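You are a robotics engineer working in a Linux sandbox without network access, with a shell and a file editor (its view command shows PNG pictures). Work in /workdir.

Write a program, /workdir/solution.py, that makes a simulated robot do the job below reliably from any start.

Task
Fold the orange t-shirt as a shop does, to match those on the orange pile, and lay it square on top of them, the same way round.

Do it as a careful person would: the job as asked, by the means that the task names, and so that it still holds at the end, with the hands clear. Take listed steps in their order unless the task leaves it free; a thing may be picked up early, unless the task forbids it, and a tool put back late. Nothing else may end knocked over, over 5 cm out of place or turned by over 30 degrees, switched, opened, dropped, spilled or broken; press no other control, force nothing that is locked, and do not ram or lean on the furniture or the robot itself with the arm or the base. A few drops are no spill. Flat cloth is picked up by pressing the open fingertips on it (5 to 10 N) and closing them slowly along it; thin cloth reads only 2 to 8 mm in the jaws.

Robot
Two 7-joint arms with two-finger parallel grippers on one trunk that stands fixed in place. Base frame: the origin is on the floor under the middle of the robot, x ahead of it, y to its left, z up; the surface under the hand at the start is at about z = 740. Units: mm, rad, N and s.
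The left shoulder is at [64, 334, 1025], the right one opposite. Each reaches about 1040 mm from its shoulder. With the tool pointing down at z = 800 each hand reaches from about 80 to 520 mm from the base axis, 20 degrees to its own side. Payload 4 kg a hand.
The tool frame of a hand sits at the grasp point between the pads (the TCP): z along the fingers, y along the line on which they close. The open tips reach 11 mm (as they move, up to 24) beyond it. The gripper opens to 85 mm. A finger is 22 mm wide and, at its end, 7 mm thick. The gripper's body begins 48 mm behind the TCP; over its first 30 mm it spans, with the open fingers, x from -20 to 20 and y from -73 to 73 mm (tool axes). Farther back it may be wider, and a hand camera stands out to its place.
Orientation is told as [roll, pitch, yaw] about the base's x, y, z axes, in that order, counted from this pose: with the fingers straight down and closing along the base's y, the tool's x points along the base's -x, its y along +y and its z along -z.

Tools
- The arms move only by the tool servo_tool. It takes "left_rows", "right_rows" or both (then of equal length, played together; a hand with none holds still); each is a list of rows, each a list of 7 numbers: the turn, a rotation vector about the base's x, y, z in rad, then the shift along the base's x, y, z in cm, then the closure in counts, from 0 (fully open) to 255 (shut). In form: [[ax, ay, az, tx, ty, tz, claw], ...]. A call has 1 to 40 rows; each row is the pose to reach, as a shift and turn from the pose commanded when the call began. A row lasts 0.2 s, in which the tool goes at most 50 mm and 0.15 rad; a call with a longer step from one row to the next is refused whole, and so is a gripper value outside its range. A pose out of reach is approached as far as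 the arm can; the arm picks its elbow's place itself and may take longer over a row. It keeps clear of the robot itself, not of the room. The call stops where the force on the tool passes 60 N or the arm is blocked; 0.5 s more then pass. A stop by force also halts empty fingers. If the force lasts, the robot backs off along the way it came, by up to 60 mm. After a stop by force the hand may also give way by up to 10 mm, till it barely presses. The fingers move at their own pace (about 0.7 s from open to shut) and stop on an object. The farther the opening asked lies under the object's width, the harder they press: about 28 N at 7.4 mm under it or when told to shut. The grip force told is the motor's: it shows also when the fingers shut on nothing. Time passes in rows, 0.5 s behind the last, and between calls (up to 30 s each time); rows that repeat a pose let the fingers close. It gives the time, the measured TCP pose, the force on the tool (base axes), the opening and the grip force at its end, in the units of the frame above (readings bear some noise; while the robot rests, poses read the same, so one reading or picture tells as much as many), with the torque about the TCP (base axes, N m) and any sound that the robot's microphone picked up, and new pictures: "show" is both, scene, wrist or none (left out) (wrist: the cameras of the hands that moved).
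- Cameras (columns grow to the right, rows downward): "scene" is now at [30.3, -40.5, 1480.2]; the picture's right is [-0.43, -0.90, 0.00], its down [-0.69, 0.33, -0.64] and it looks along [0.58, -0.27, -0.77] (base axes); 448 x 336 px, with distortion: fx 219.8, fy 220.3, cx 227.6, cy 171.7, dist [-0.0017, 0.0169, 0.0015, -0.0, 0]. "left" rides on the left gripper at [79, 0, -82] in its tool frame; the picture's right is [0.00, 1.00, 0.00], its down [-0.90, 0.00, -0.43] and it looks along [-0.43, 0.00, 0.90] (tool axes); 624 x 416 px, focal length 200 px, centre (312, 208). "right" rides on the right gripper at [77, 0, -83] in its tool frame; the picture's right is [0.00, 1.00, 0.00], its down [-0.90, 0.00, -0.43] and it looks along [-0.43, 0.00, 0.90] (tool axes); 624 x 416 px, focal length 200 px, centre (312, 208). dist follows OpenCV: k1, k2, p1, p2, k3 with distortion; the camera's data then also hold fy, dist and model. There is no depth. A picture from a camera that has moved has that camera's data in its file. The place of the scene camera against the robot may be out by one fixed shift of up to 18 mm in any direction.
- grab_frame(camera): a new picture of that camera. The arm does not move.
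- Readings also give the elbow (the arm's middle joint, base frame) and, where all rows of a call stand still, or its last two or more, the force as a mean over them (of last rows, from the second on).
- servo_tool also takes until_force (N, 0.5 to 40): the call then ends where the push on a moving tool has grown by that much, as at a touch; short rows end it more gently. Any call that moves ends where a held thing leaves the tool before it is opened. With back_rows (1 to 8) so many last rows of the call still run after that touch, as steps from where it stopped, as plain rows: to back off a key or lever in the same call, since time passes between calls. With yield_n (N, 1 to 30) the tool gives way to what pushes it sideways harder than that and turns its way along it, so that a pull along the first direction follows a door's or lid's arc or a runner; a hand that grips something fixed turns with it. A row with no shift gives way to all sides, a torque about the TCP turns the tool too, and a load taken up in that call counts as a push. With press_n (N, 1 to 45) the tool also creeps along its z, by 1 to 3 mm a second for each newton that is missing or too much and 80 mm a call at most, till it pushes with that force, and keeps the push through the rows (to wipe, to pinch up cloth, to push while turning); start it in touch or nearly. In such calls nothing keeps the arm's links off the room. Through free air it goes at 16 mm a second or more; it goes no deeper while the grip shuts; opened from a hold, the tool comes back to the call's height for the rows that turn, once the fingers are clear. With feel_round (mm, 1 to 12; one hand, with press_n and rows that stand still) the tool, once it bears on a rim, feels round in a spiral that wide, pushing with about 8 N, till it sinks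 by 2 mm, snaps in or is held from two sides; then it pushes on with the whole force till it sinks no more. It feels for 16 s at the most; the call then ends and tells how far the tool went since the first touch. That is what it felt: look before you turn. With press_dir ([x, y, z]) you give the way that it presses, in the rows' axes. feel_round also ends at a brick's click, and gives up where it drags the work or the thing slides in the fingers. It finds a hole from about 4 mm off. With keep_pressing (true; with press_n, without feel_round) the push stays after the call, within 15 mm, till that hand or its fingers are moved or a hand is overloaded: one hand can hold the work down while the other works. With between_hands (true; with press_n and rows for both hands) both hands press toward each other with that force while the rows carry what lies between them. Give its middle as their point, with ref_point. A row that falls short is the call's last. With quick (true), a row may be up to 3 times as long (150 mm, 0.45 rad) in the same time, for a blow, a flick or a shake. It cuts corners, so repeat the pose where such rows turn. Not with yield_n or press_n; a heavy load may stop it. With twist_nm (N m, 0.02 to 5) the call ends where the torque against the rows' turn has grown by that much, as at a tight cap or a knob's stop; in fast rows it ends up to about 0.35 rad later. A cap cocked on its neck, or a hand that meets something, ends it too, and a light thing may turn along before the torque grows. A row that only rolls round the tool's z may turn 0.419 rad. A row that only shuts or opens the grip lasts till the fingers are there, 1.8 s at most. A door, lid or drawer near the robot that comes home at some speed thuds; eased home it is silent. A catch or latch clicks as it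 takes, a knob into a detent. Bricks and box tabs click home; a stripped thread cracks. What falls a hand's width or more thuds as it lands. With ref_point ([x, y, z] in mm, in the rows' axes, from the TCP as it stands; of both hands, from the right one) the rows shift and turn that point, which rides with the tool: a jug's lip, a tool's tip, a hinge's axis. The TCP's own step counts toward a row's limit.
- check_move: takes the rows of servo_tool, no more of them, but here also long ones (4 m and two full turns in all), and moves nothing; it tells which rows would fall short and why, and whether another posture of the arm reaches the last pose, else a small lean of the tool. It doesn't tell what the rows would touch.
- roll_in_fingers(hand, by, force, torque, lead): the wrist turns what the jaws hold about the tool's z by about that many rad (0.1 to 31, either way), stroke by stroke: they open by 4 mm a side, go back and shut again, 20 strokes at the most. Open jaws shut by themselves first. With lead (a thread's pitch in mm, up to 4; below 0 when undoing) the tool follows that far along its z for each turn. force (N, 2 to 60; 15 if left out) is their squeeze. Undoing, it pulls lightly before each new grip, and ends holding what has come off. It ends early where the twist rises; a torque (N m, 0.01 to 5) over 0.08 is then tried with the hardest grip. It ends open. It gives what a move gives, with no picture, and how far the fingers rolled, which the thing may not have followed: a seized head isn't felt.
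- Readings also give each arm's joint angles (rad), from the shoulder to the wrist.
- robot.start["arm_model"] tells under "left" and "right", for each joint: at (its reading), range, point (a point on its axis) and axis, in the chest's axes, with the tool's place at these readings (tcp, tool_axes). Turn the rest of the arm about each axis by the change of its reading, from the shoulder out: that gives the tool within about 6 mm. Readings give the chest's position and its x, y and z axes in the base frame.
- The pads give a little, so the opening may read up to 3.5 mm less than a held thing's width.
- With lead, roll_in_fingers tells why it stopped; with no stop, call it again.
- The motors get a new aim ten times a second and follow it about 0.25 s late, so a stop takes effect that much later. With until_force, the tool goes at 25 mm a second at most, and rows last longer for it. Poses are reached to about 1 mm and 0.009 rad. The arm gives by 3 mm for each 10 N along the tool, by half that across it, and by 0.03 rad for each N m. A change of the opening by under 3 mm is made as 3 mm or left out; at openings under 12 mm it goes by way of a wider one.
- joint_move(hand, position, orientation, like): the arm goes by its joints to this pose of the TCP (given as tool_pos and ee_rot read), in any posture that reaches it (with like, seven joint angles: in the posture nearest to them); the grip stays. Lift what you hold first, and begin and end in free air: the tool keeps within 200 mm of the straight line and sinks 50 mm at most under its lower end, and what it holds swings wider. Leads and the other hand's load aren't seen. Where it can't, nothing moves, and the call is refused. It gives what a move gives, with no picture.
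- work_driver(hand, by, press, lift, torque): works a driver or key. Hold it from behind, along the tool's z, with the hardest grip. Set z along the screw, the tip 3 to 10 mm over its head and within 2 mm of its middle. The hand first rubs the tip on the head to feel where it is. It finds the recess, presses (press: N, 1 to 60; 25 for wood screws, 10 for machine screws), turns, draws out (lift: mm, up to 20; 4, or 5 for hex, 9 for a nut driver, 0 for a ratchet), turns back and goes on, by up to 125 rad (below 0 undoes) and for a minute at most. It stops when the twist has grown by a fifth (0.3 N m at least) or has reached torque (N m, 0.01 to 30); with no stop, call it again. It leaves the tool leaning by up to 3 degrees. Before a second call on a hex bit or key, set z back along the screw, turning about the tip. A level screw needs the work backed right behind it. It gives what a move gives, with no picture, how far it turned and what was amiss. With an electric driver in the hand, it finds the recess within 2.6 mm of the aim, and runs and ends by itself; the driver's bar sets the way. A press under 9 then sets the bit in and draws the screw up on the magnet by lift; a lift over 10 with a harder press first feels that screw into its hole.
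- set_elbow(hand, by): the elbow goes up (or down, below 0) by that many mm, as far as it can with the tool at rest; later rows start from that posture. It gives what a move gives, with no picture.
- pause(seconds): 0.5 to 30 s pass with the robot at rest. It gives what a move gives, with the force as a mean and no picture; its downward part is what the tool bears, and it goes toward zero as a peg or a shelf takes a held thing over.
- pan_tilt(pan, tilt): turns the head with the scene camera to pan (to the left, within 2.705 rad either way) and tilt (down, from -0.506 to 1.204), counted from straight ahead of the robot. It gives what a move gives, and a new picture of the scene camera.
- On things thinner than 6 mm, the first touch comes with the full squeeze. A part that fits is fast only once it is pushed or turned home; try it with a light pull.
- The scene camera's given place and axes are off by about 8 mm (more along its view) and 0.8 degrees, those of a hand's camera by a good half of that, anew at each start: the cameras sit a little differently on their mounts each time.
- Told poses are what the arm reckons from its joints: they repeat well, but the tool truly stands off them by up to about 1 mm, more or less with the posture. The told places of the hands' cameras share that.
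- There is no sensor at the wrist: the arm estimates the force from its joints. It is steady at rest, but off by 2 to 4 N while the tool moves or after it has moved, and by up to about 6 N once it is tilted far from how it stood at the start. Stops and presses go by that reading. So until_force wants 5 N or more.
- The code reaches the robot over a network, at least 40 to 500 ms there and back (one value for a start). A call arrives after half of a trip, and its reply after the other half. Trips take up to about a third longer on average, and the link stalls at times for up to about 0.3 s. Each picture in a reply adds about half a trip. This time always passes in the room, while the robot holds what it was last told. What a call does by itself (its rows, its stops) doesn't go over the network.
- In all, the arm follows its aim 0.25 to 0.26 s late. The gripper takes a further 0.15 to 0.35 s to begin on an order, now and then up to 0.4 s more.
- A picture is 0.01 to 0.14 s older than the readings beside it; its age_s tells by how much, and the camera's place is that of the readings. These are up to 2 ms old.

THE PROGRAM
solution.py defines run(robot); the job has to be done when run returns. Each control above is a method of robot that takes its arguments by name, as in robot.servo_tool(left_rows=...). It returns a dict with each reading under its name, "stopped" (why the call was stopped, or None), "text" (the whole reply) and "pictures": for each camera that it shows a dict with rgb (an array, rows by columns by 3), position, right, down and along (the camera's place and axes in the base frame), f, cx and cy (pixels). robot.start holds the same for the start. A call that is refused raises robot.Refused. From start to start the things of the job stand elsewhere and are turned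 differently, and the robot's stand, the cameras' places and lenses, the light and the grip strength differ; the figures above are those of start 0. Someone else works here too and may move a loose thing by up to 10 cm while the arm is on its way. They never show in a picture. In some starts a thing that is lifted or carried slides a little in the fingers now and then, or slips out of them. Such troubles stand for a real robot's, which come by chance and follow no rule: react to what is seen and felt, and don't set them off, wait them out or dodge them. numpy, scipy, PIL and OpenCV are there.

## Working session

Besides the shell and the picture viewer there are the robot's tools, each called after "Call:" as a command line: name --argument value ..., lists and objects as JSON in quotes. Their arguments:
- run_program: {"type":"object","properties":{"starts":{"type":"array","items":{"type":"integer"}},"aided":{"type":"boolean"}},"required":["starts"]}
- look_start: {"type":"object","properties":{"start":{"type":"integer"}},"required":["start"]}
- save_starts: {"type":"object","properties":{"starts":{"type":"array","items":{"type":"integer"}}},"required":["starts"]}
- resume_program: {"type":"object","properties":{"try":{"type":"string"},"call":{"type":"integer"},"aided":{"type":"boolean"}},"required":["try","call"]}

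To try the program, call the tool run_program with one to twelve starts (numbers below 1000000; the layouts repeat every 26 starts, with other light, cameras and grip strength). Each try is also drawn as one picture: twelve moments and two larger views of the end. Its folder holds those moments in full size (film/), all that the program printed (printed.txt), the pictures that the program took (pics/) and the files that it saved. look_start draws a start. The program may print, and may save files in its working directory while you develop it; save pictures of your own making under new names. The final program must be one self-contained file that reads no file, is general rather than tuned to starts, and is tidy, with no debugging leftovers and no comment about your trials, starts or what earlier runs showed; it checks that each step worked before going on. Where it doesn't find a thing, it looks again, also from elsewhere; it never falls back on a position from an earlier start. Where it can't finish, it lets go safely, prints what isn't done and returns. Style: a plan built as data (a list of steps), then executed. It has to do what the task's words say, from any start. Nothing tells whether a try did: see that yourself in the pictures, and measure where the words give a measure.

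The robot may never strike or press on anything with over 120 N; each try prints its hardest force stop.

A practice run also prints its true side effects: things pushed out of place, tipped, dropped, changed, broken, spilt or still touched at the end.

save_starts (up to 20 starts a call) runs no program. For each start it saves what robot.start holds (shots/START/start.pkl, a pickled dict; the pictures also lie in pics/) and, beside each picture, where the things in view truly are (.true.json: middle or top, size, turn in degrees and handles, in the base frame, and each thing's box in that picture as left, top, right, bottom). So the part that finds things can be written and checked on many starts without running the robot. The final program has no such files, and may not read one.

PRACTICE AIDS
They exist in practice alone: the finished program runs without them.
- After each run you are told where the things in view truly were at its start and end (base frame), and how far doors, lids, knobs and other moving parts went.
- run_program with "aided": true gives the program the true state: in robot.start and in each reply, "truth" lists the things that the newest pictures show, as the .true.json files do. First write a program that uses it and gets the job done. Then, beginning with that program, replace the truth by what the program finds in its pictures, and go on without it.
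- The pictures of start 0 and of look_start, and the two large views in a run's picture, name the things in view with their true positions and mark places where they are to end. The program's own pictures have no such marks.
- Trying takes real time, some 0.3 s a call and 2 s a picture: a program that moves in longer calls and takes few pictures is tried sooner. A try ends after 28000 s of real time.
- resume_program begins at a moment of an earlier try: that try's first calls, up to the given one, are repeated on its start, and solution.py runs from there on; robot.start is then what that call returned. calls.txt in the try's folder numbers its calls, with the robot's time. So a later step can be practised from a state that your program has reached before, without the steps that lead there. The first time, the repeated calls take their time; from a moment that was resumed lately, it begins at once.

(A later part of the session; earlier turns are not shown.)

View /tmp/m.png

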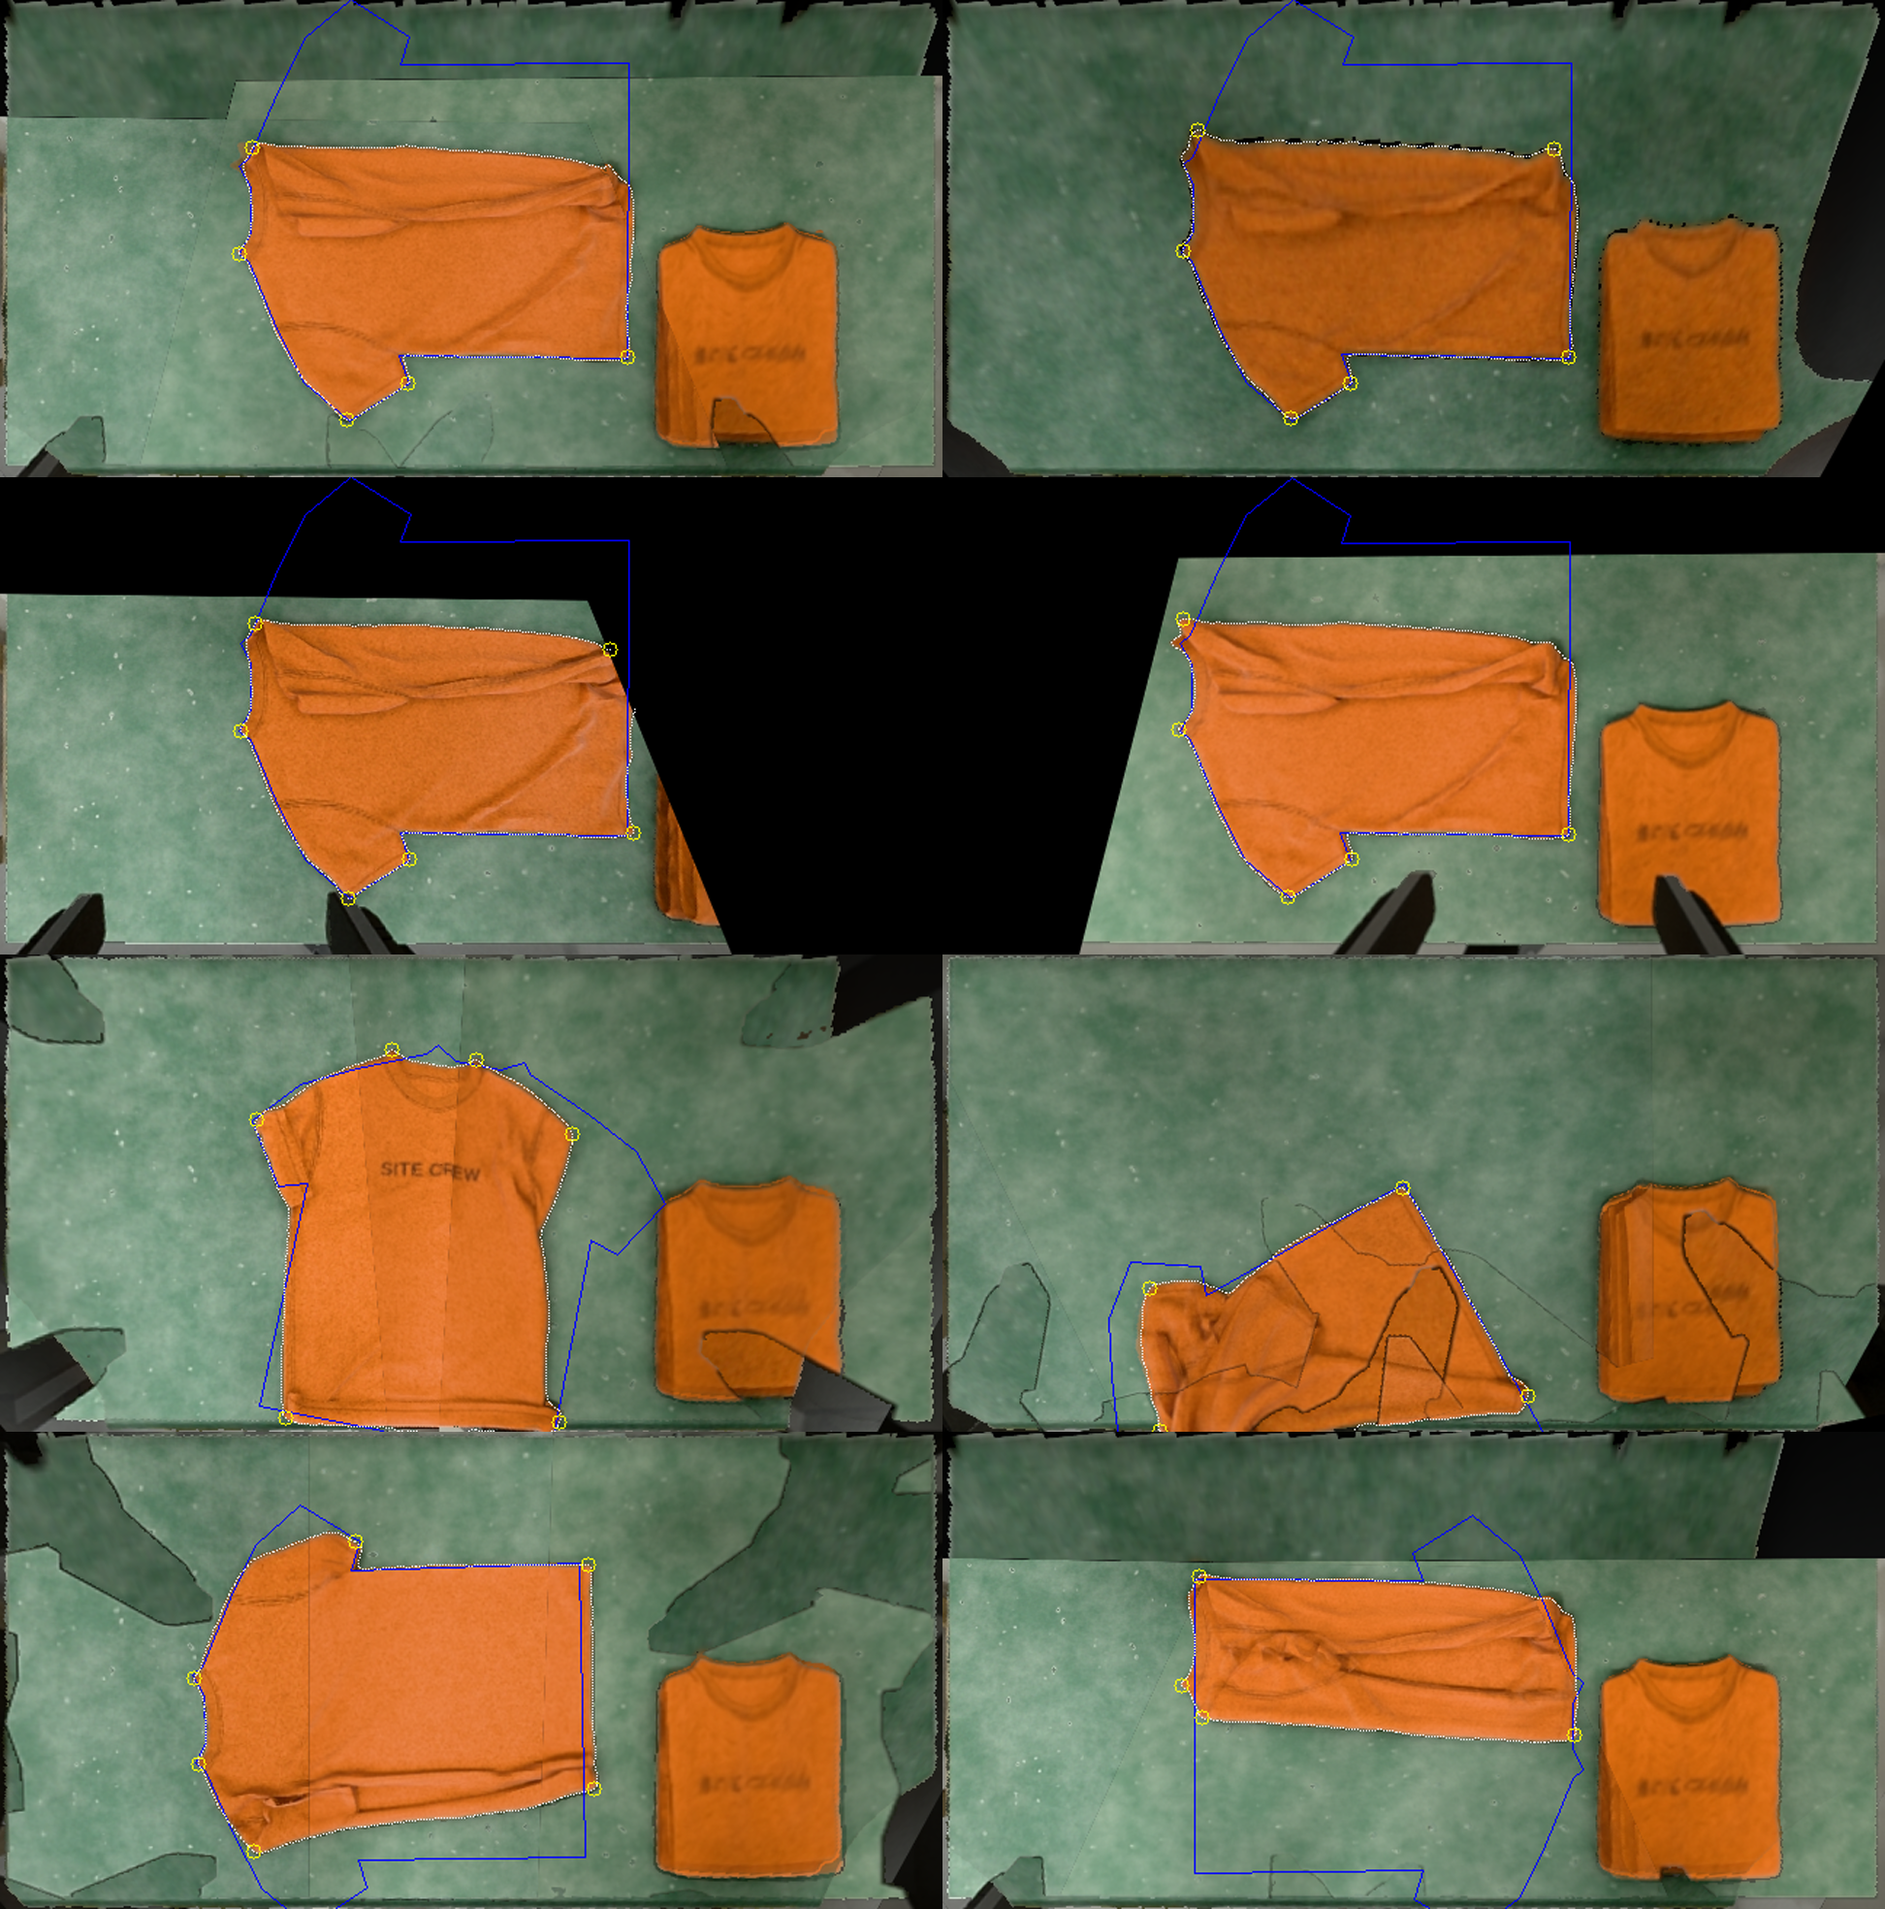

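```bash
cd /workdir; ls; ls src dev; wc -l src/*; cat src/a_head.py src/b_arms.py
```

```text
dev
pics
runs
shots
solution.py
src
start0
dev:
base.py
chk.py
dbg.py
e1.py
e2.py
e3.py
e4.py
e5.py
e5h.py
kin.py
mk.sh
mock.py
mont.py
mv.py
off.py
prims.py
rect.py
study.py
t1.py
top.py

src:
a_head.py
b_arms.py
c_moves.py
c_sight.py
d_shapes.py
   56 src/a_head.py
  267 src/b_arms.py
   77 src/c_moves.py
  139 src/c_sight.py
  130 src/d_shapes.py
  669 total
"""Shakes out a crumpled t-shirt, folds it shop style and lays it on the pile of folded ones.

Lengths are in mm and angles in degrees, in the base frame, unless a name says otherwise.
"""
import itertools
import math
from dataclasses import dataclass, replace

import cv2
import numpy as np
from scipy import ndimage, optimize
from scipy.spatial.transform import Rotation

LEFT, RIGHT = HANDS = ('left', 'right')
X, Y = np.eye(2)
UP = np.array([0., 0., 1.])
TABLE_Z = 740.


class Mishap(Exception):
    """A step did not do what it should; the hands let go and the job is taken up again."""


def vec(*values):
    return np.array(values, float)


def norm(v):
    return float(np.linalg.norm(v))


def unit(v):
    return np.asarray(v, float) / max(norm(v), 1e-9)


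def perp(v):
    return vec(-v[1], v[0])


def wrap(angle, period=360.):
    return (angle + period / 2) % period - period / 2


def bearing(v):
    return math.degrees(math.atan2(v[1], v[0]))


def toward(angle):
    return vec(math.cos(math.radians(angle)), math.sin(math.radians(angle)))


def above(xy, height):
    """The point that high over the table."""
    return vec(xy[0], xy[1], TABLE_Z + height)


# ---------------------------------------------------------------- arms

SHOULDER = {LEFT: vec(60, 335, 1025), RIGHT: vec(60, -335, 1025)}
SIDE = {LEFT: 1., RIGHT: -1.}
OTHER = {LEFT: RIGHT, RIGHT: LEFT}
UPPER_ARM, FOREARM, WRIST_TO_TCP = 420., 315., 309.
FINGERS_DOWN = np.diag([-1., 1., -1.])
ROW_SECONDS = 0.2
OPEN, SHUT = 85., 0.
LEANS = np.array([(a, b) for a in range(-120, 121, 8) for b in range(-120, 121, 8) if math.hypot(a, b) <= 120], float)


@dataclass
class Aim:
    """Where the fingertips go. Yaw is the camera's side; lean swings the fingers from straight down."""
    tip: np.ndarray = None
    yaw: float = None
    lean: np.ndarray = None
    firm: bool = False
    gap: float = None


def tip_reach(gap):
    """How far the fingertips stand beyond the TCP at that opening."""
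    return min(24., math.sqrt(57.15 ** 2 - (gap / 2 - 4.9) ** 2) - 32.)


def tool_axes(yaw, lean):
    lean = np.radians(np.asarray(lean, float))
    swing = Rotation.from_rotvec(np.stack([lean[..., 1], -lean[..., 0], 0 * lean[..., 0]], -1))
    return swing.as_matrix() @ Rotation.from_euler('z', yaw + 180, degrees=True).as_matrix() @ FINGERS_DOWN


def heading(hand, point):
    return bearing(np.asarray(point)[:2] - SHOULDER[hand][:2])


def nearest_yaw(hand, point, closing):
    """Of the two yaws that close the fingers along a line, the one with the camera away from the shoulder."""
    ahead = heading(hand, point)
    return ahead + wrap(bearing(closing) + 90 - ahead, 180)


def posture(hand, tip, axes):
    """Elbow-up joint angles (rad) for tool poses, with the wrist's distance and its level part from the shoulder."""
    wrist = tip - (WRIST_TO_TCP + 24) * axes[..., 2] - SHOULDER[hand]
    level = np.maximum(np.hypot(wrist[..., 0], wrist[..., 1]), 1e-6)
    span = np.linalg.norm(wrist, axis=-1)
    d = np.clip(span, 150, UPPER_ARM + FOREARM - 1)
    shoulder = np.arctan2(level, wrist[..., 2]) - np.arccos((UPPER_ARM ** 2 + d * d - FOREARM ** 2) / (2 * UPPER_ARM * d))
    elbow = np.arccos((d * d - UPPER_ARM ** 2 - FOREARM ** 2) / (2 * UPPER_ARM * FOREARM))
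    turn = np.arctan2(wrist[..., 1], wrist[..., 0])
    forearm = Rotation.from_euler('ZY', np.stack([turn, shoulder + elbow], -1)).as_matrix()
    m = np.swapaxes(forearm, -1, -2) @ axes
    roll = np.arctan2(m[..., 1, 2], m[..., 0, 2])
    bend = np.arccos(np.clip(m[..., 2, 2], -1, 1))
    spin = np.arctan2(-m[..., 2, 1], m[..., 2, 0])
    s = SIDE[hand]
    return np.stack([-s * turn, shoulder, 0 * turn, elbow, s * roll, bend, s * spin], -1), span, level


def strain(hand, tip, axes):
    """Zero for a pose that the arm takes with ease; about one where it nears a limit or the table."""
    joints, span, level = posture(hand, tip, axes)
    joints = np.degrees(joints)
    body = tip[2] - 75 * axes[..., 2, 2] - 65 * np.abs(axes[..., 2, 1]) - 22 * np.abs(axes[..., 2, 0])
    camera = tip[2] - 105 * axes[..., 2, 2] + 85 * axes[..., 2, 0] - 30 - 35 * np.abs(axes[..., 2, 1])
    over = [(span - 700) / 22, (300 - span) / 35, (190 - level) / 70, (joints[..., 5] - 103) / 9,
            (28 - joints[..., 5]) / 14, (np.abs(joints[..., 4]) - 85) / 35, (np.abs(joints[..., 6]) - 140) / 22,
            (TABLE_Z + 14 - np.minimum(body, camera)) / 8]
    return sum(np.maximum(o, 0) ** 2 for o in over)


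def skeleton(hand, tip, axes):
    """Points along the upper arm, forearm and hand in the elbow-up posture."""
    joints = posture(hand, tip, axes)[0]
    turn, tilt = -SIDE[hand] * joints[..., 0], joints[..., 1]
    elbow = SHOULDER[hand] + UPPER_ARM * np.stack([np.sin(tilt) * np.cos(turn), np.sin(tilt) * np.sin(turn), np.cos(tilt)], -1)
    wrist = tip - (WRIST_TO_TCP + 24) * axes[..., 2]
    links = [(SHOULDER[hand], elbow), (elbow, wrist), (wrist, tip - 60 * axes[..., 2])]
    return np.stack([a + share * (b - a) for a, b in links for share in (.25, .5, .75, 1.)], -2)


def crowding(points, others):
    """Zero while two arms' skeletons keep well apart; about one where the robot would soon refuse to go on."""
    apart = np.linalg.norm(points[..., :, None, :] - others[..., None, :, :], axis=-1).min((-1, -2))
    return np.maximum((205 - apart) / 35, 0) ** 2


def least_strain(hand, tip):
    return float(strain(hand, tip, tool_axes(heading(hand, tip), LEANS)).min())


def choose_leans(hand, aims, others):
    """Leans along a path that keep the arm at ease and off the other one, near the wished ones and smooth.

    Returns the aims with those leans and the worst discomfort on the way."""
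    options, pains, back = [np.array([aims[0].lean])], [None], []
    total = np.zeros(1)
    for last, aim, other in zip(aims, aims[1:], others[1:]):
        leans = np.array([aim.lean]) if aim.firm else np.vstack([aim.lean, LEANS])
        axes = tool_axes(aim.yaw, leans)
        pain, unwished = strain(hand, aim.tip, axes), np.sum((leans - aim.lean) ** 2, 1) / 40 ** 2
        keep = np.argsort(40 * pain + unwished)[:200]
        leans, pain = leans[keep], pain[keep]
        if other is not None:
            pain += crowding(skeleton(hand, aim.tip, axes[keep]), skeleton(OTHER[hand], other.tip, tool_axes(other.yaw, other.lean)))
        change = np.sum((leans[:, None] - options[-1]) ** 2, -1) / (3 * (norm(aim.tip - last.tip) + 30))
        back.append(np.argmin(change + total, 1))
        total = 40 * pain + unwished[keep] + np.min(change + total, 1)
        options.append(leans)
        pains.append(pain)
    pick, chosen, worst = int(np.argmin(total)), [], 0.
    for k in range(len(aims) - 1, 0, -1):
        chosen.append(replace(aims[k], lean=options[k][pick]))
        worst = max(worst, pains[k][pick])
        pick = back[k - 1][pick]
    return [aims[0]] + chosen[::-1], worst


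def blend(a, b, share):
    return Aim(a.tip + share * (b.tip - a.tip), a.yaw + share * (b.yaw - a.yaw), a.lean + share * (b.lean - a.lean),
               a.firm and b.firm if share < 1 else b.firm, a.gap + share * (b.gap - a.gap))


def complete(hand, last, aim):
    """Fills in what an Aim leaves open."""
    gap = last.gap if aim.gap is None else aim.gap
    if aim.tip is None:
        return replace(last, gap=gap)
    ahead = heading(hand, aim.tip)
    return Aim(np.array(aim.tip, float), last.yaw if aim.yaw is None else ahead + wrap(aim.yaw - ahead),
               np.zeros(2) if aim.lean is None else np.array(aim.lean, float), aim.firm, gap)


def route(start, legs):
    """Waypoints for each hand that moves, where each leg ends among them, and the worst discomfort.

    A leg maps hands to an Aim or a list of them, and may give a speed (mm/s) and a least number of rows."""
    hands = [hand for hand in HANDS if any(hand in leg for leg in legs)]
    wished, ends = {hand: [start[hand]] for hand in hands}, []
    for leg in legs:
        lists = {h: leg[h] if isinstance(leg[h], list) else [leg[h]] for h in hands if h in leg}
        for k in range(max([len(aims) for aims in lists.values()], default=1)):
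            lasts = {h: wished[h][-1] for h in hands}
            goals = {h: complete(h, lasts[h], lists[h][k] if h in lists else Aim()) for h in hands}
            parts = max(1, math.ceil(max(norm(goals[h].tip - lasts[h].tip) for h in hands) / 100))
            for h in hands:
                wished[h] += [blend(lasts[h], goals[h], (i + 1) / parts) for i in range(parts)]
        ends.append(len(wished[hands[0]]) - 1)
    paths, worst = {h: [None if h in hands else start[h]] * (ends[-1] + 1) for h in HANDS}, {}
    for hand in hands + hands[:-1]:
        paths[hand], worst[hand] = choose_leans(hand, wished[hand], paths[OTHER[hand]])
    return {hand: paths[hand] for hand in hands}, ends, max(worst.values())


class Arms:
    """Turns fingertip paths into servo rows and keeps track of what was commanded."""

    def __init__(self, robot):
        self.robot = robot
        self.reading = robot.start
        self.holding = set()
        self.aim = {}
        for hand in HANDS:
            self.adopt(hand, OPEN if self.gap(hand) > 80 else self.gap(hand))

    def gap(self, hand):
        return self.reading[hand + '_finger_gap']

    def tip(self, hand):
        return self.aim[hand].tip.copy()

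    def adopt(self, hand, gap):
        """Takes the measured pose as the commanded one."""
        axes = Rotation.from_euler('xyz', self.reading[hand + '_ee_rot']).as_matrix() @ FINGERS_DOWN
        tip = np.array(self.reading[hand + '_tool_pos']) + tip_reach(gap) * axes[:, 2]
        lean = unit(axes[:2, 2]) * math.degrees(math.acos(np.clip(-axes[2, 2], -1, 1)))
        yaw = bearing((tool_axes(0, lean).T @ axes)[:2, 0] * vec(1, -1))
        ahead = heading(hand, tip)
        self.aim[hand] = Aim(tip, ahead + wrap(yaw - ahead), lean, True, gap)

    @staticmethod
    def pose(aim):
        axes = tool_axes(aim.yaw, aim.lean)
        return aim.tip - tip_reach(aim.gap) * axes[:, 2], axes

    def miss(self, hand):
        position, axes = self.pose(self.aim[hand])
        reached = Rotation.from_euler('xyz', self.reading[hand + '_ee_rot']).as_matrix() @ FINGERS_DOWN
        return norm(position - self.reading[hand + '_tool_pos']) + 100 * Rotation.from_matrix(axes @ reached.T).magnitude()

    def swing_to(self, hand, aim):
        """Goes to a pose in free air by the joints, ending with the elbow up."""
        position, axes = self.pose(aim)
        self.reading = self.robot.joint_move(
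            hand=hand, position=position.tolist(),
            orientation=Rotation.from_matrix(axes @ FINGERS_DOWN).as_euler('xyz').tolist(),
            like=posture(hand, aim.tip, axes)[0].tolist())
        self.adopt(hand, self.aim[hand].gap)

    def settle(self, slack=30.):
        """Brings back an arm that has drifted from its elbow-up posture toward its limits or the other arm."""
        for hand, aim in self.aim.items():
            axes = self.pose(aim)[1]
            off = np.abs(posture(hand, aim.tip, axes)[0] - self.reading[hand + '_joint angles'])
            sunk = skeleton(hand, aim.tip, axes)[3, 2] - self.reading[hand + '_elbow'][2]
            if max(off[0], off[4]) > 1.7 and hand not in self.holding and aim.tip[2] > TABLE_Z + 150:
                self.swing_to(hand, aim)
            elif sunk > slack:
                self.reading = self.robot.set_elbow(hand=hand, by=float(sunk))

    def plan(self, legs):
        """The aims of the rows, one for each 0.2 s."""
        paths, ends, _ = route(self.aim, legs)
        hands = list(paths)
        rows = {hand: [] for hand in hands}
        for leg, first, last in zip(legs, [0] + ends, ends):
            speed = leg.get('speed', 420.)
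            clock = np.cumsum([0.] + [max(self.seconds(paths[h][i], paths[h][i + 1], speed) for h in hands)
                                      for i in range(first, last)])
            count = max(leg.get('rows', 1), math.ceil(clock[-1] / ROW_SECONDS - 0.01))
            for place in np.interp(np.linspace(0, clock[-1], count + 1)[1:], clock, np.arange(first, last + 1)):
                i = min(int(place), last - 1)
                for hand in hands:
                    row = blend(paths[hand][i], paths[hand][i + 1], place - i)
                    rows[hand].append(row if leg.get('ramp') else replace(row, gap=paths[hand][last].gap))
        return rows

    def seconds(self, a, b, speed):
        (p, r), (q, s) = self.pose(a), self.pose(replace(b, gap=a.gap))
        return max(norm(b.tip - a.tip) / speed, norm(q - p) / 600, Rotation.from_matrix(s @ r.T).magnitude() / 1.1, 1e-4)

    def move(self, *legs, **options):
        """Plays the legs. Raises Mishap where a hand falls short, is stopped or loses the cloth."""
        rows = self.plan(legs)
        count = len(next(iter(rows.values())))
        for first in range(0, count, 40):
            call = dict(options) if first + 40 >= count else {k: v for k, v in options.items() if k != 'show'}
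            for hand in rows:
                aims = rows[hand][first:first + 40]
                poses = [self.pose(aim) for aim in [self.aim[hand]] + aims]
                call[hand + '_rows'] = [
                    [*Rotation.from_matrix(r @ poses[0][1].T).as_rotvec().tolist(), *((p - poses[0][0]) / 10).tolist(),
                     int(np.clip(round(255 * (1 - aim.gap / OPEN)), 0, 255))] for (p, r), aim in zip(poses[1:], aims)]
                if any(norm(q - p) > 49 or Rotation.from_matrix(s @ r.T).magnitude() > 0.147
                       for (p, r), (q, s) in zip(poses, poses[1:])):
                    call['quick'] = True
                self.aim[hand] = replace(aims[-1], firm=True)
            self.reading = self.robot.servo_tool(**call)
            self.review(rows, 'until_force' in options)
        return self.reading

    def review(self, hands, may_stop):
        stopped = self.reading['stopped']
        cut = 'out of reach' in self.reading['text']
        short = [hand for hand in hands if self.miss(hand) > 22 or abs(self.gap(hand) - self.aim[hand].gap) > 25]
        for hand in hands:
            if stopped or cut or self.miss(hand) > 14:
                self.adopt(hand, self.aim[hand].gap)
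        lost = [hand for hand in self.holding if self.aim[hand].gap == SHUT and self.gap(hand) < 1.]
        if lost:
            raise Mishap(f'the {lost[0]} hand has no cloth in it')
        if not may_stop and short:
            raise Mishap(stopped or f'the {short[0]} hand fell short of its place')
```

```bash
cd /workdir; cat src/c_moves.py src/c_sight.py src/d_shapes.py
```

```text
# ---------------------------------------------------------------- handling cloth

@dataclass
class Grip:
    """A pinch at `point`. The finger on the `out` side covers `share` of the closing stroke."""
    point: np.ndarray
    out: np.ndarray
    share: float = 1.
    gap: float = 45.
    floor: float = 0.
    yaw: float = None


def contact_options(hand, grip):
    """Aims for a grip, which lean only so that both fingertips stay level, with their costs and skeletons."""
    tip, tilts = above(grip.point, grip.floor - 2.), np.arange(-64., 65., 4.)
    aims, costs, points = [], [], []
    for yaw in [bearing(grip.out) + 90, bearing(grip.out) - 90] if grip.yaw is None else [grip.yaw]:
        leans = tilts[:, None] * toward(yaw)
        axes = tool_axes(yaw, leans)
        aims += [Aim(tip + 11 * abs(math.sin(math.radians(t))) * UP, yaw, lean, True) for t, lean in zip(tilts, leans)]
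        costs.append(40 * strain(hand, tip + 12 * UP, axes) + (tilts / 40) ** 2
                     + (wrap(yaw - heading(hand, tip)) / 150) ** 2)
        points.append(skeleton(hand, tip, axes))
    return aims, np.concatenate(costs), np.concatenate(points)


def contact_aims(grips):
    """The easiest aims for one grip or two at once, and what they cost."""
    options = {hand: contact_options(hand, grip) for hand, grip in grips.items()}
    if len(options) == 1:
        (hand, (aims, costs, _)), = options.items()
        return {hand: aims[int(np.argmin(costs))]}, float(costs.min())
    (lefts, left_costs, left_points), (rights, right_costs, right_points) = options[LEFT], options[RIGHT]
    costs = left_costs[:, None] + right_costs + 20 * crowding(left_points[:, None], right_points[None])
    i, j = np.unravel_index(np.argmin(costs), costs.shape)
    return {LEFT: lefts[i], RIGHT: rights[j]}, float(costs.min())


def pinch(arms, grips, lift=25., clear=70.):
    """Presses the open fingertips on the cloth, closes them along it and lifts a little."""
    over, near, down, shut, up = {}, {'speed': 220}, {'speed': 45}, {'ramp': True, 'rows': 4}, {'speed': 150}
    for hand, aim in contact_aims(grips)[0].items():
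        grip = grips[hand]
        start = aim.tip + np.append(grip.out, 0) * grip.gap * (grip.share - .5)
        over[hand] = replace(aim, tip=start + clear * UP, gap=grip.gap)
        near[hand] = replace(aim, tip=start + 12 * UP)
        down[hand] = replace(aim, tip=start)
        shut[hand] = replace(aim, gap=SHUT)
        up[hand] = replace(aim, tip=aim.tip + lift * UP)
    arms.move(over)
    arms.settle()
    arms.holding |= set(grips)
    arms.move(near, down, shut, {'rows': 3}, up)


def arc(start, end, rise, height, yaws=(None, None), leans=(np.zeros(2), np.zeros(2)), steps=8):
    """Aims along the half ellipse on which a flap's edge goes over; `height` is where it ends."""
    aims = []
    for k in range(1, steps + 1):
        angle, share = math.pi * k / steps, k / steps
        tip = above(start + (1 - math.cos(angle)) / 2 * (end - start), max(height * share, 18) + rise * math.sin(angle))
        yaw = None if yaws[0] is None else yaws[0] + share * (yaws[1] - yaws[0])
        aims.append(Aim(tip, yaw, leans[0] + share * (leans[1] - leans[0])))
    return aims


def release(arms, ways, *then, **options):
    """Opens the fingers a little and draws them off the cloth's edge along `ways`."""
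    arms.holding -= set(ways)
    def shifted(hand, along, up):
        return replace(arms.aim[hand], tip=arms.tip(hand) + np.append(ways[hand] * along, up), gap=None, firm=up < 50)
    arms.move({'rows': 3, **{hand: Aim(gap=30.) for hand in ways}},
              {'speed': 120, **{hand: shifted(hand, 35, 6) for hand in ways}},
              {hand: shifted(hand, 45, 100) for hand in ways}, *then, **options)
# ---------------------------------------------------------------- cameras

CAMERAS = ('left', 'right', 'scene')
MOUNT_PLAY = {'left': (5., .008), 'right': (5., .008), 'scene': (14., .015)}
PIXEL = 2.5


class View:
    """A picture, sorted into cloth and table. `fixes` holds each camera's measured offset on its mount."""

    def __init__(self, name, picture, fixes):
        self.name, self.picture, self.fixes = name, picture, fixes
        self.rgb = picture['rgb'].astype(np.float32)
        r, g, b = cv2.split(cv2.GaussianBlur(self.rgb, (0, 0), .6))
        self.cloth = ((r > 1.36 * g) & (r > 1.7 * b) & (r > 45)).astype(np.float32)
        self.table = ((g > 1.14 * r) & (g > 1.02 * b) & (g > 42)).astype(np.float32)

    def place(self, fix=None):
        """The camera's position and its axes (right, down, along) as rows."""
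        fix = self.fixes[self.name] if fix is None else fix
        axes = np.array([self.picture[key] for key in ('right', 'down', 'along')])
        return self.picture['position'] + fix[:3] @ axes, Rotation.from_rotvec(fix[3:]).as_matrix() @ axes

    def lookup(self, points):
        """Column and row for each point of a level plane, and the pixels that fall on a square mm there."""
        (position, axes), p = self.place(), self.picture
        x, y, depth = np.moveaxis(((points - position) @ axes.T).astype(np.float32), -1, 0)
        ahead, depth = depth > 20, np.maximum(depth, 20)
        x, y = np.clip(x / depth, -3, 3), np.clip(y / depth, -3, 3)
        k1, k2, p1, p2, k3 = (float(k) for k in p.get('dist', [0.] * 5))
        r2 = x * x + y * y
        radial = 1 + r2 * (k1 + r2 * (k2 + r2 * k3))
        columns = p['cx'] + p['f'] * (x * radial + 2 * p1 * x * y + p2 * (r2 + 2 * x * x))
        rows = p['cy'] + p.get('fy', p['f']) * (y * radial + p1 * (r2 + 2 * y * y) + 2 * p2 * x * y)
        density = p['f'] ** 2 * max(position[2] - points[0, 0, 2], 0.) / depth ** 3
        return np.where(ahead, columns, -9).astype(np.float32), rows.astype(np.float32), density.astype(np.float32)

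    def from_above(self, points, *layers):
        columns, rows, density = self.lookup(points)
        return [density] + [cv2.remap(layer, columns, rows, cv2.INTER_LINEAR) for layer in layers]


def level_grid(low, high, height, step=PIXEL):
    x, y = np.meshgrid(*(np.arange(a, b, step) for a, b in zip(low, high)), indexing='ij')
    return np.stack([x, y, np.full_like(x, TABLE_Z + height)], -1)


def disc(radius):
    return cv2.getStructuringElement(cv2.MORPH_ELLIPSE, (2 * radius + 1,) * 2)


def grain(view, grid, kind):
    """The fine pattern of the table or the cloth as seen from above, and where there is one."""
    region = cv2.erode(cv2.morphologyEx(kind, cv2.MORPH_CLOSE, disc(2)), disc(2))
    density, grey, seen = view.from_above(grid, np.log(view.rgb.mean(-1) + 5), region)
    seen = ((seen > .99) & (density > .015)).astype(np.float32)
    fine, coarse = (cv2.GaussianBlur(grey * seen, (0, 0), s) / (cv2.GaussianBlur(seen, (0, 0), s) + 1e-4) for s in (1.3, 7))
    return (fine - coarse) * seen, seen


def matches(first, second, size=48, search=12):
    """Pairs of grid places at which two patterns show the same patch."""
    (a, seen_a), (b, seen_b), pairs = first, second, []
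    for i in range(search, a.shape[0] - size - search, 30):
        for j in range(search, a.shape[1] - size - search, 30):
            if (seen_a * seen_b)[i:i + size, j:j + size].mean() < .85 if seen_a[i + size // 2, j + size // 2] else True:
                continue
            fit = cv2.matchTemplate(b[i - search:i + size + search, j - search:j + size + search],
                                    a[i:i + size, j:j + size], cv2.TM_CCOEFF_NORMED)
            k, m = np.unravel_index(np.argmax(fit), fit.shape)
            if fit[k, m] > .55 and 0 < k < 2 * search and 0 < m < 2 * search:
                fine = [(p[2] - p[0]) / (2 * (2 * p[1] - p[0] - p[2]) + 1e-9) for p in (fit[k - 1:k + 2, m], fit[k, m - 1:m + 2])]
                middle = vec(i, j) + (size - 1) / 2
                pairs.append((middle, middle + vec(k, m) - search + fine))
    return np.array(pairs)


def calibrate(views, fixes, low, high, step=3.):
    """Finds how each camera sits on its mount, so that all views of the table's pattern agree."""
    grid = level_grid(low, high, 0., step)
    patterns = [grain(view, grid, view.table) for view in views]
    sightings = []
    for (a, first), (b, second) in itertools.combinations(zip(views, patterns), 2):
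        pairs = matches(first, second)
        if len(pairs):
            spots = [np.column_stack([low + step * pairs[:, k], np.full(len(pairs), TABLE_Z)]) for k in (0, 1)]
            sightings.append([(view, (spot - view.place()[0]) @ view.place()[1].T) for view, spot in zip((a, b), spots)])
    play = np.repeat([MOUNT_PLAY[name] for name in CAMERAS], 3)

    def errors(scaled):
        trial = dict(zip(CAMERAS, (scaled * play).reshape(3, 6)))

        def landing(view, rays):
            position, axes = view.place(trial[view.name])
            rays = rays @ axes
            return position[:2] + rays[:, :2] * (TABLE_Z - position[2]) / rays[:, 2:]
        return np.concatenate([scaled] + [(landing(*a) - landing(*b)).ravel() / 2 for a, b in sightings])
    start = np.concatenate([fixes[name] for name in CAMERAS]) / play
    fixes.update(zip(CAMERAS, (optimize.least_squares(errors, start, loss='soft_l1').x * play).reshape(3, 6)))


class TopView:
    """What several views together show of a level plane: cloth, bare table, or neither where all are blocked."""

    def __init__(self, views, low, high, height=3., ignore=None):
        self.low, self.views = vec(*low), views
        self.grid = level_grid(low, high, height)
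        cloth, table = np.zeros((2,) + self.grid.shape[:2], np.float32)
        for view in views:
            weight, sees_cloth, sees_table = view.from_above(self.grid, view.cloth, view.table)
            weight = np.minimum(weight, .4)
            if ignore is not None:
                sees_cloth *= ~self.shadow(view.place()[0], ignore)
            cloth += weight * sees_cloth
            table += weight * sees_table
        cloth, table = (cv2.GaussianBlur(votes, (0, 0), 1.) for votes in (cloth, table))
        self.cloth = (cloth > 1.3 * table) & (cloth > .002)
        self.table = ~self.cloth & (table > .002)

    def shadow(self, eye, corners):
        """The part of the plane that a convex body hides from an eye."""
        drop = np.minimum(corners[:, 2:] - eye[2], -30.)
        spots = eye[:2] + (corners[:, :2] - eye[:2]) * (self.grid[0, 0, 2] - eye[2]) / drop
        mask = np.zeros(self.grid.shape[:2], np.uint8)
        cv2.fillConvexPoly(mask, cv2.convexHull(np.round((spots - self.low) / PIXEL)[:, ::-1].astype(np.int32)), 1)
        return mask > 0

    def pieces(self, least=6000.):
        """The separate patches of cloth, largest first."""
        solid = cv2.morphologyEx(self.cloth.astype(np.uint8), cv2.MORPH_OPEN, disc(1))
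        near_table = cv2.dilate(self.table.astype(np.uint8), disc(3)) > 0
        found = []
        for contour in cv2.findContours(solid, cv2.RETR_EXTERNAL, cv2.CHAIN_APPROX_NONE)[0]:
            if cv2.contourArea(contour) * PIXEL ** 2 > least:
                cells = contour[:, 0, ::-1]
                found.append(Piece(self.low + PIXEL * cells, near_table[cells[:, 0], cells[:, 1]]))
        return sorted(found, key=lambda piece: -piece.area)


# ---------------------------------------------------------------- shapes

@dataclass
class Frame:
    """A shirt's own axes on the table: u runs toward the collar, v across it."""
    origin: np.ndarray
    angle: float

    @property
    def axes(self):
        return np.array([toward(self.angle), toward(self.angle + 90)])

    def place(self, uv):
        return self.origin + np.asarray(uv, float) @ self.axes

    def local(self, xy):
        return (np.asarray(xy, float)[..., :2] - self.origin) @ self.axes.T


@dataclass
class Corner:
    point: np.ndarray
    out: np.ndarray
    turn: float


class Piece:
    """The outline of a patch of cloth, counterclockwise in steps of 5 mm. `clear` marks where bare table borders it."""

    def __init__(self, points, clear):
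        signed = cv2.contourArea(points.astype(np.float32), True)
        if signed < 0:
            points, clear = points[::-1], clear[::-1]
        points = ndimage.gaussian_filter1d(points, 1., axis=0, mode='wrap')
        way = np.concatenate([[0.], np.cumsum(np.linalg.norm(np.diff(points, axis=0), axis=1))])
        picks = np.minimum(np.searchsorted(way, np.arange(0., way[-1], 5.)), len(points) - 1)
        along = np.roll(points, -3, 0) - np.roll(points, 3, 0)
        self.normals = (along[:, ::-1] * vec(1, -1) / np.maximum(np.linalg.norm(along, axis=1), 1e-6)[:, None])[picks]
        self.points, self.clear = points[picks] + self.normals * PIXEL / 2, clear[picks]
        self.area = abs(signed) + way[-1] * PIXEL / 2
        moments = cv2.moments(self.points.astype(np.float32))
        self.centre = vec(moments['m10'], moments['m01']) / moments['m00']

    @property
    def edge(self):
        return self.points[self.clear]

    def box(self):
        """Centre, long axis, length and width of the least rectangle round it."""
        centre, (a, b), angle = cv2.minAreaRect(self.points.astype(np.float32))
        return vec(*centre), angle if a > b else angle + 90, max(a, b), min(a, b)

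    def corners(self, arm=9, least=40.):
        """Places where the outline turns outward by that many degrees or more."""
        before, after = self.points - np.roll(self.points, arm, 0), np.roll(self.points, -arm, 0) - self.points
        turns = wrap(np.degrees(np.arctan2(after[:, 1], after[:, 0]) - np.arctan2(before[:, 1], before[:, 0])))
        peaks = (turns >= ndimage.maximum_filter1d(turns, 2 * arm + 1, mode='wrap')) & (turns > least)
        return [Corner(self.points[i], unit(unit(before[i]) - unit(after[i])), turns[i]) for i in np.flatnonzero(peaks)]

    def nearest(self, point):
        return int(np.argmin(np.linalg.norm(self.points - point, axis=1)))


class Pattern:
    """A known outline that can be laid over the edges seen."""
    STEP, MARGIN = 2., 160.

    def __init__(self, polygon):
        self.polygon = np.array(polygon, float)
        self.area = cv2.contourArea(self.polygon.astype(np.float32))
        self.middle = (self.polygon.min(0) + self.polygon.max(0)) / 2
        self.low = self.polygon.min(0) - self.MARGIN
        inside = np.zeros(((self.polygon.max(0) + self.MARGIN - self.low) / self.STEP).astype(int), np.uint8)
        cv2.fillPoly(inside, [np.round((self.polygon - self.low) / self.STEP)[:, ::-1].astype(np.int32)], 1)
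        self.field = self.STEP * (ndimage.distance_transform_edt(1 - inside) - ndimage.distance_transform_edt(inside))

    def beyond(self, uv, order=1):
        """How far points lie outside the outline; below zero inside."""
        return ndimage.map_coordinates(self.field, np.moveaxis((uv - self.low) / self.STEP, -1, 0), order=order, mode='nearest')

    def agreement(self, uv, blur, strict, order=1):
        beyond = self.beyond(uv, order)
        return np.mean(np.exp(-(beyond / blur) ** 2) - strict * np.clip((beyond - blur) / 30, 0, 2), -1)

    def fit(self, edge, guess, turn, shift, strict=1.):
        """The frame, within that turn and shift of a guess, in which most edge points lie on the outline, and their share.

        With `strict`, points outside the outline count against a frame, since folds only take cloth away."""
        def frame(pose):
            return Frame(pose[:2] - Frame(np.zeros(2), pose[2]).place(self.middle), pose[2])
        few = edge[::max(1, len(edge) // 110)]
        offsets = np.arange(-shift, shift + 1, max(shift / 9, 10.))
        middles = guess.place(self.middle) + np.stack(np.meshgrid(offsets, offsets), -1).reshape(-1, 2)
        seeds = []
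        for angle in guess.angle + np.arange(-turn, turn + 1, 5.):
            uv = (few - middles[:, None]) @ Frame(0, angle).axes.T + self.middle
            scores = self.agreement(uv, 22., strict, 0)
            seeds.append((scores.max(), np.append(middles[np.argmax(scores)], angle)))
        peaks = ndimage.maximum_filter1d([score for score, _ in seeds], 5)
        seeds = sorted((seed for seed, peak in zip(seeds, peaks) if seed[0] >= peak), key=lambda seed: -seed[0])
        results = []
        for _, pose in seeds[:5]:
            for blur in (16., 8.):
                result = optimize.minimize(lambda p: -self.agreement(frame(p).local(edge), blur, strict), pose, method='Nelder-Mead',
                                           options={'initial_simplex': pose + np.vstack([np.zeros(3), np.diag([8., 8., 2.])]),
                                                    'xatol': .3, 'fatol': 1e-3})
                pose = result.x
            results.append((-result.fun, pose))
        score, pose = max(results, key=lambda result: result[0])
        return frame(pose), float(score)


HALF_SHIRT = [(0, 253), (392, 249), (376, 297), (478, 362), (557, 295), (602, 205), (650, 90), (668, 75), (649, 40)]
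SHIRT = Pattern(HALF_SHIRT + [(u, -v) for u, v in HALF_SHIRT[::-1]])
SHIRT_LENGTH, PRINT_U = 668., 462.


def ink(views, frame, height=3.):
    """The share of dark print on the chest of a shirt that lies in that frame."""
    uv = level_grid((PRINT_U - 90, -130), (PRINT_U + 90, 130), height, 2.)
    grid = np.dstack([frame.place(uv[..., :2]), uv[..., 2]])
    shares = [0.]
    for view in views:
        density, red, cloth = view.from_above(grid, view.rgb[..., 0], view.cloth)
        if density.mean() > .05 and (cloth > .5).mean() > .85:
            dark = (red < .8 * cv2.morphologyEx(red, cv2.MORPH_CLOSE, np.ones((1, 7)))) & (cloth > .5)
            shares.append(float(ndimage.uniform_filter(dark.astype(float), (14, 80), mode='constant').max()))
    return max(shares)
```

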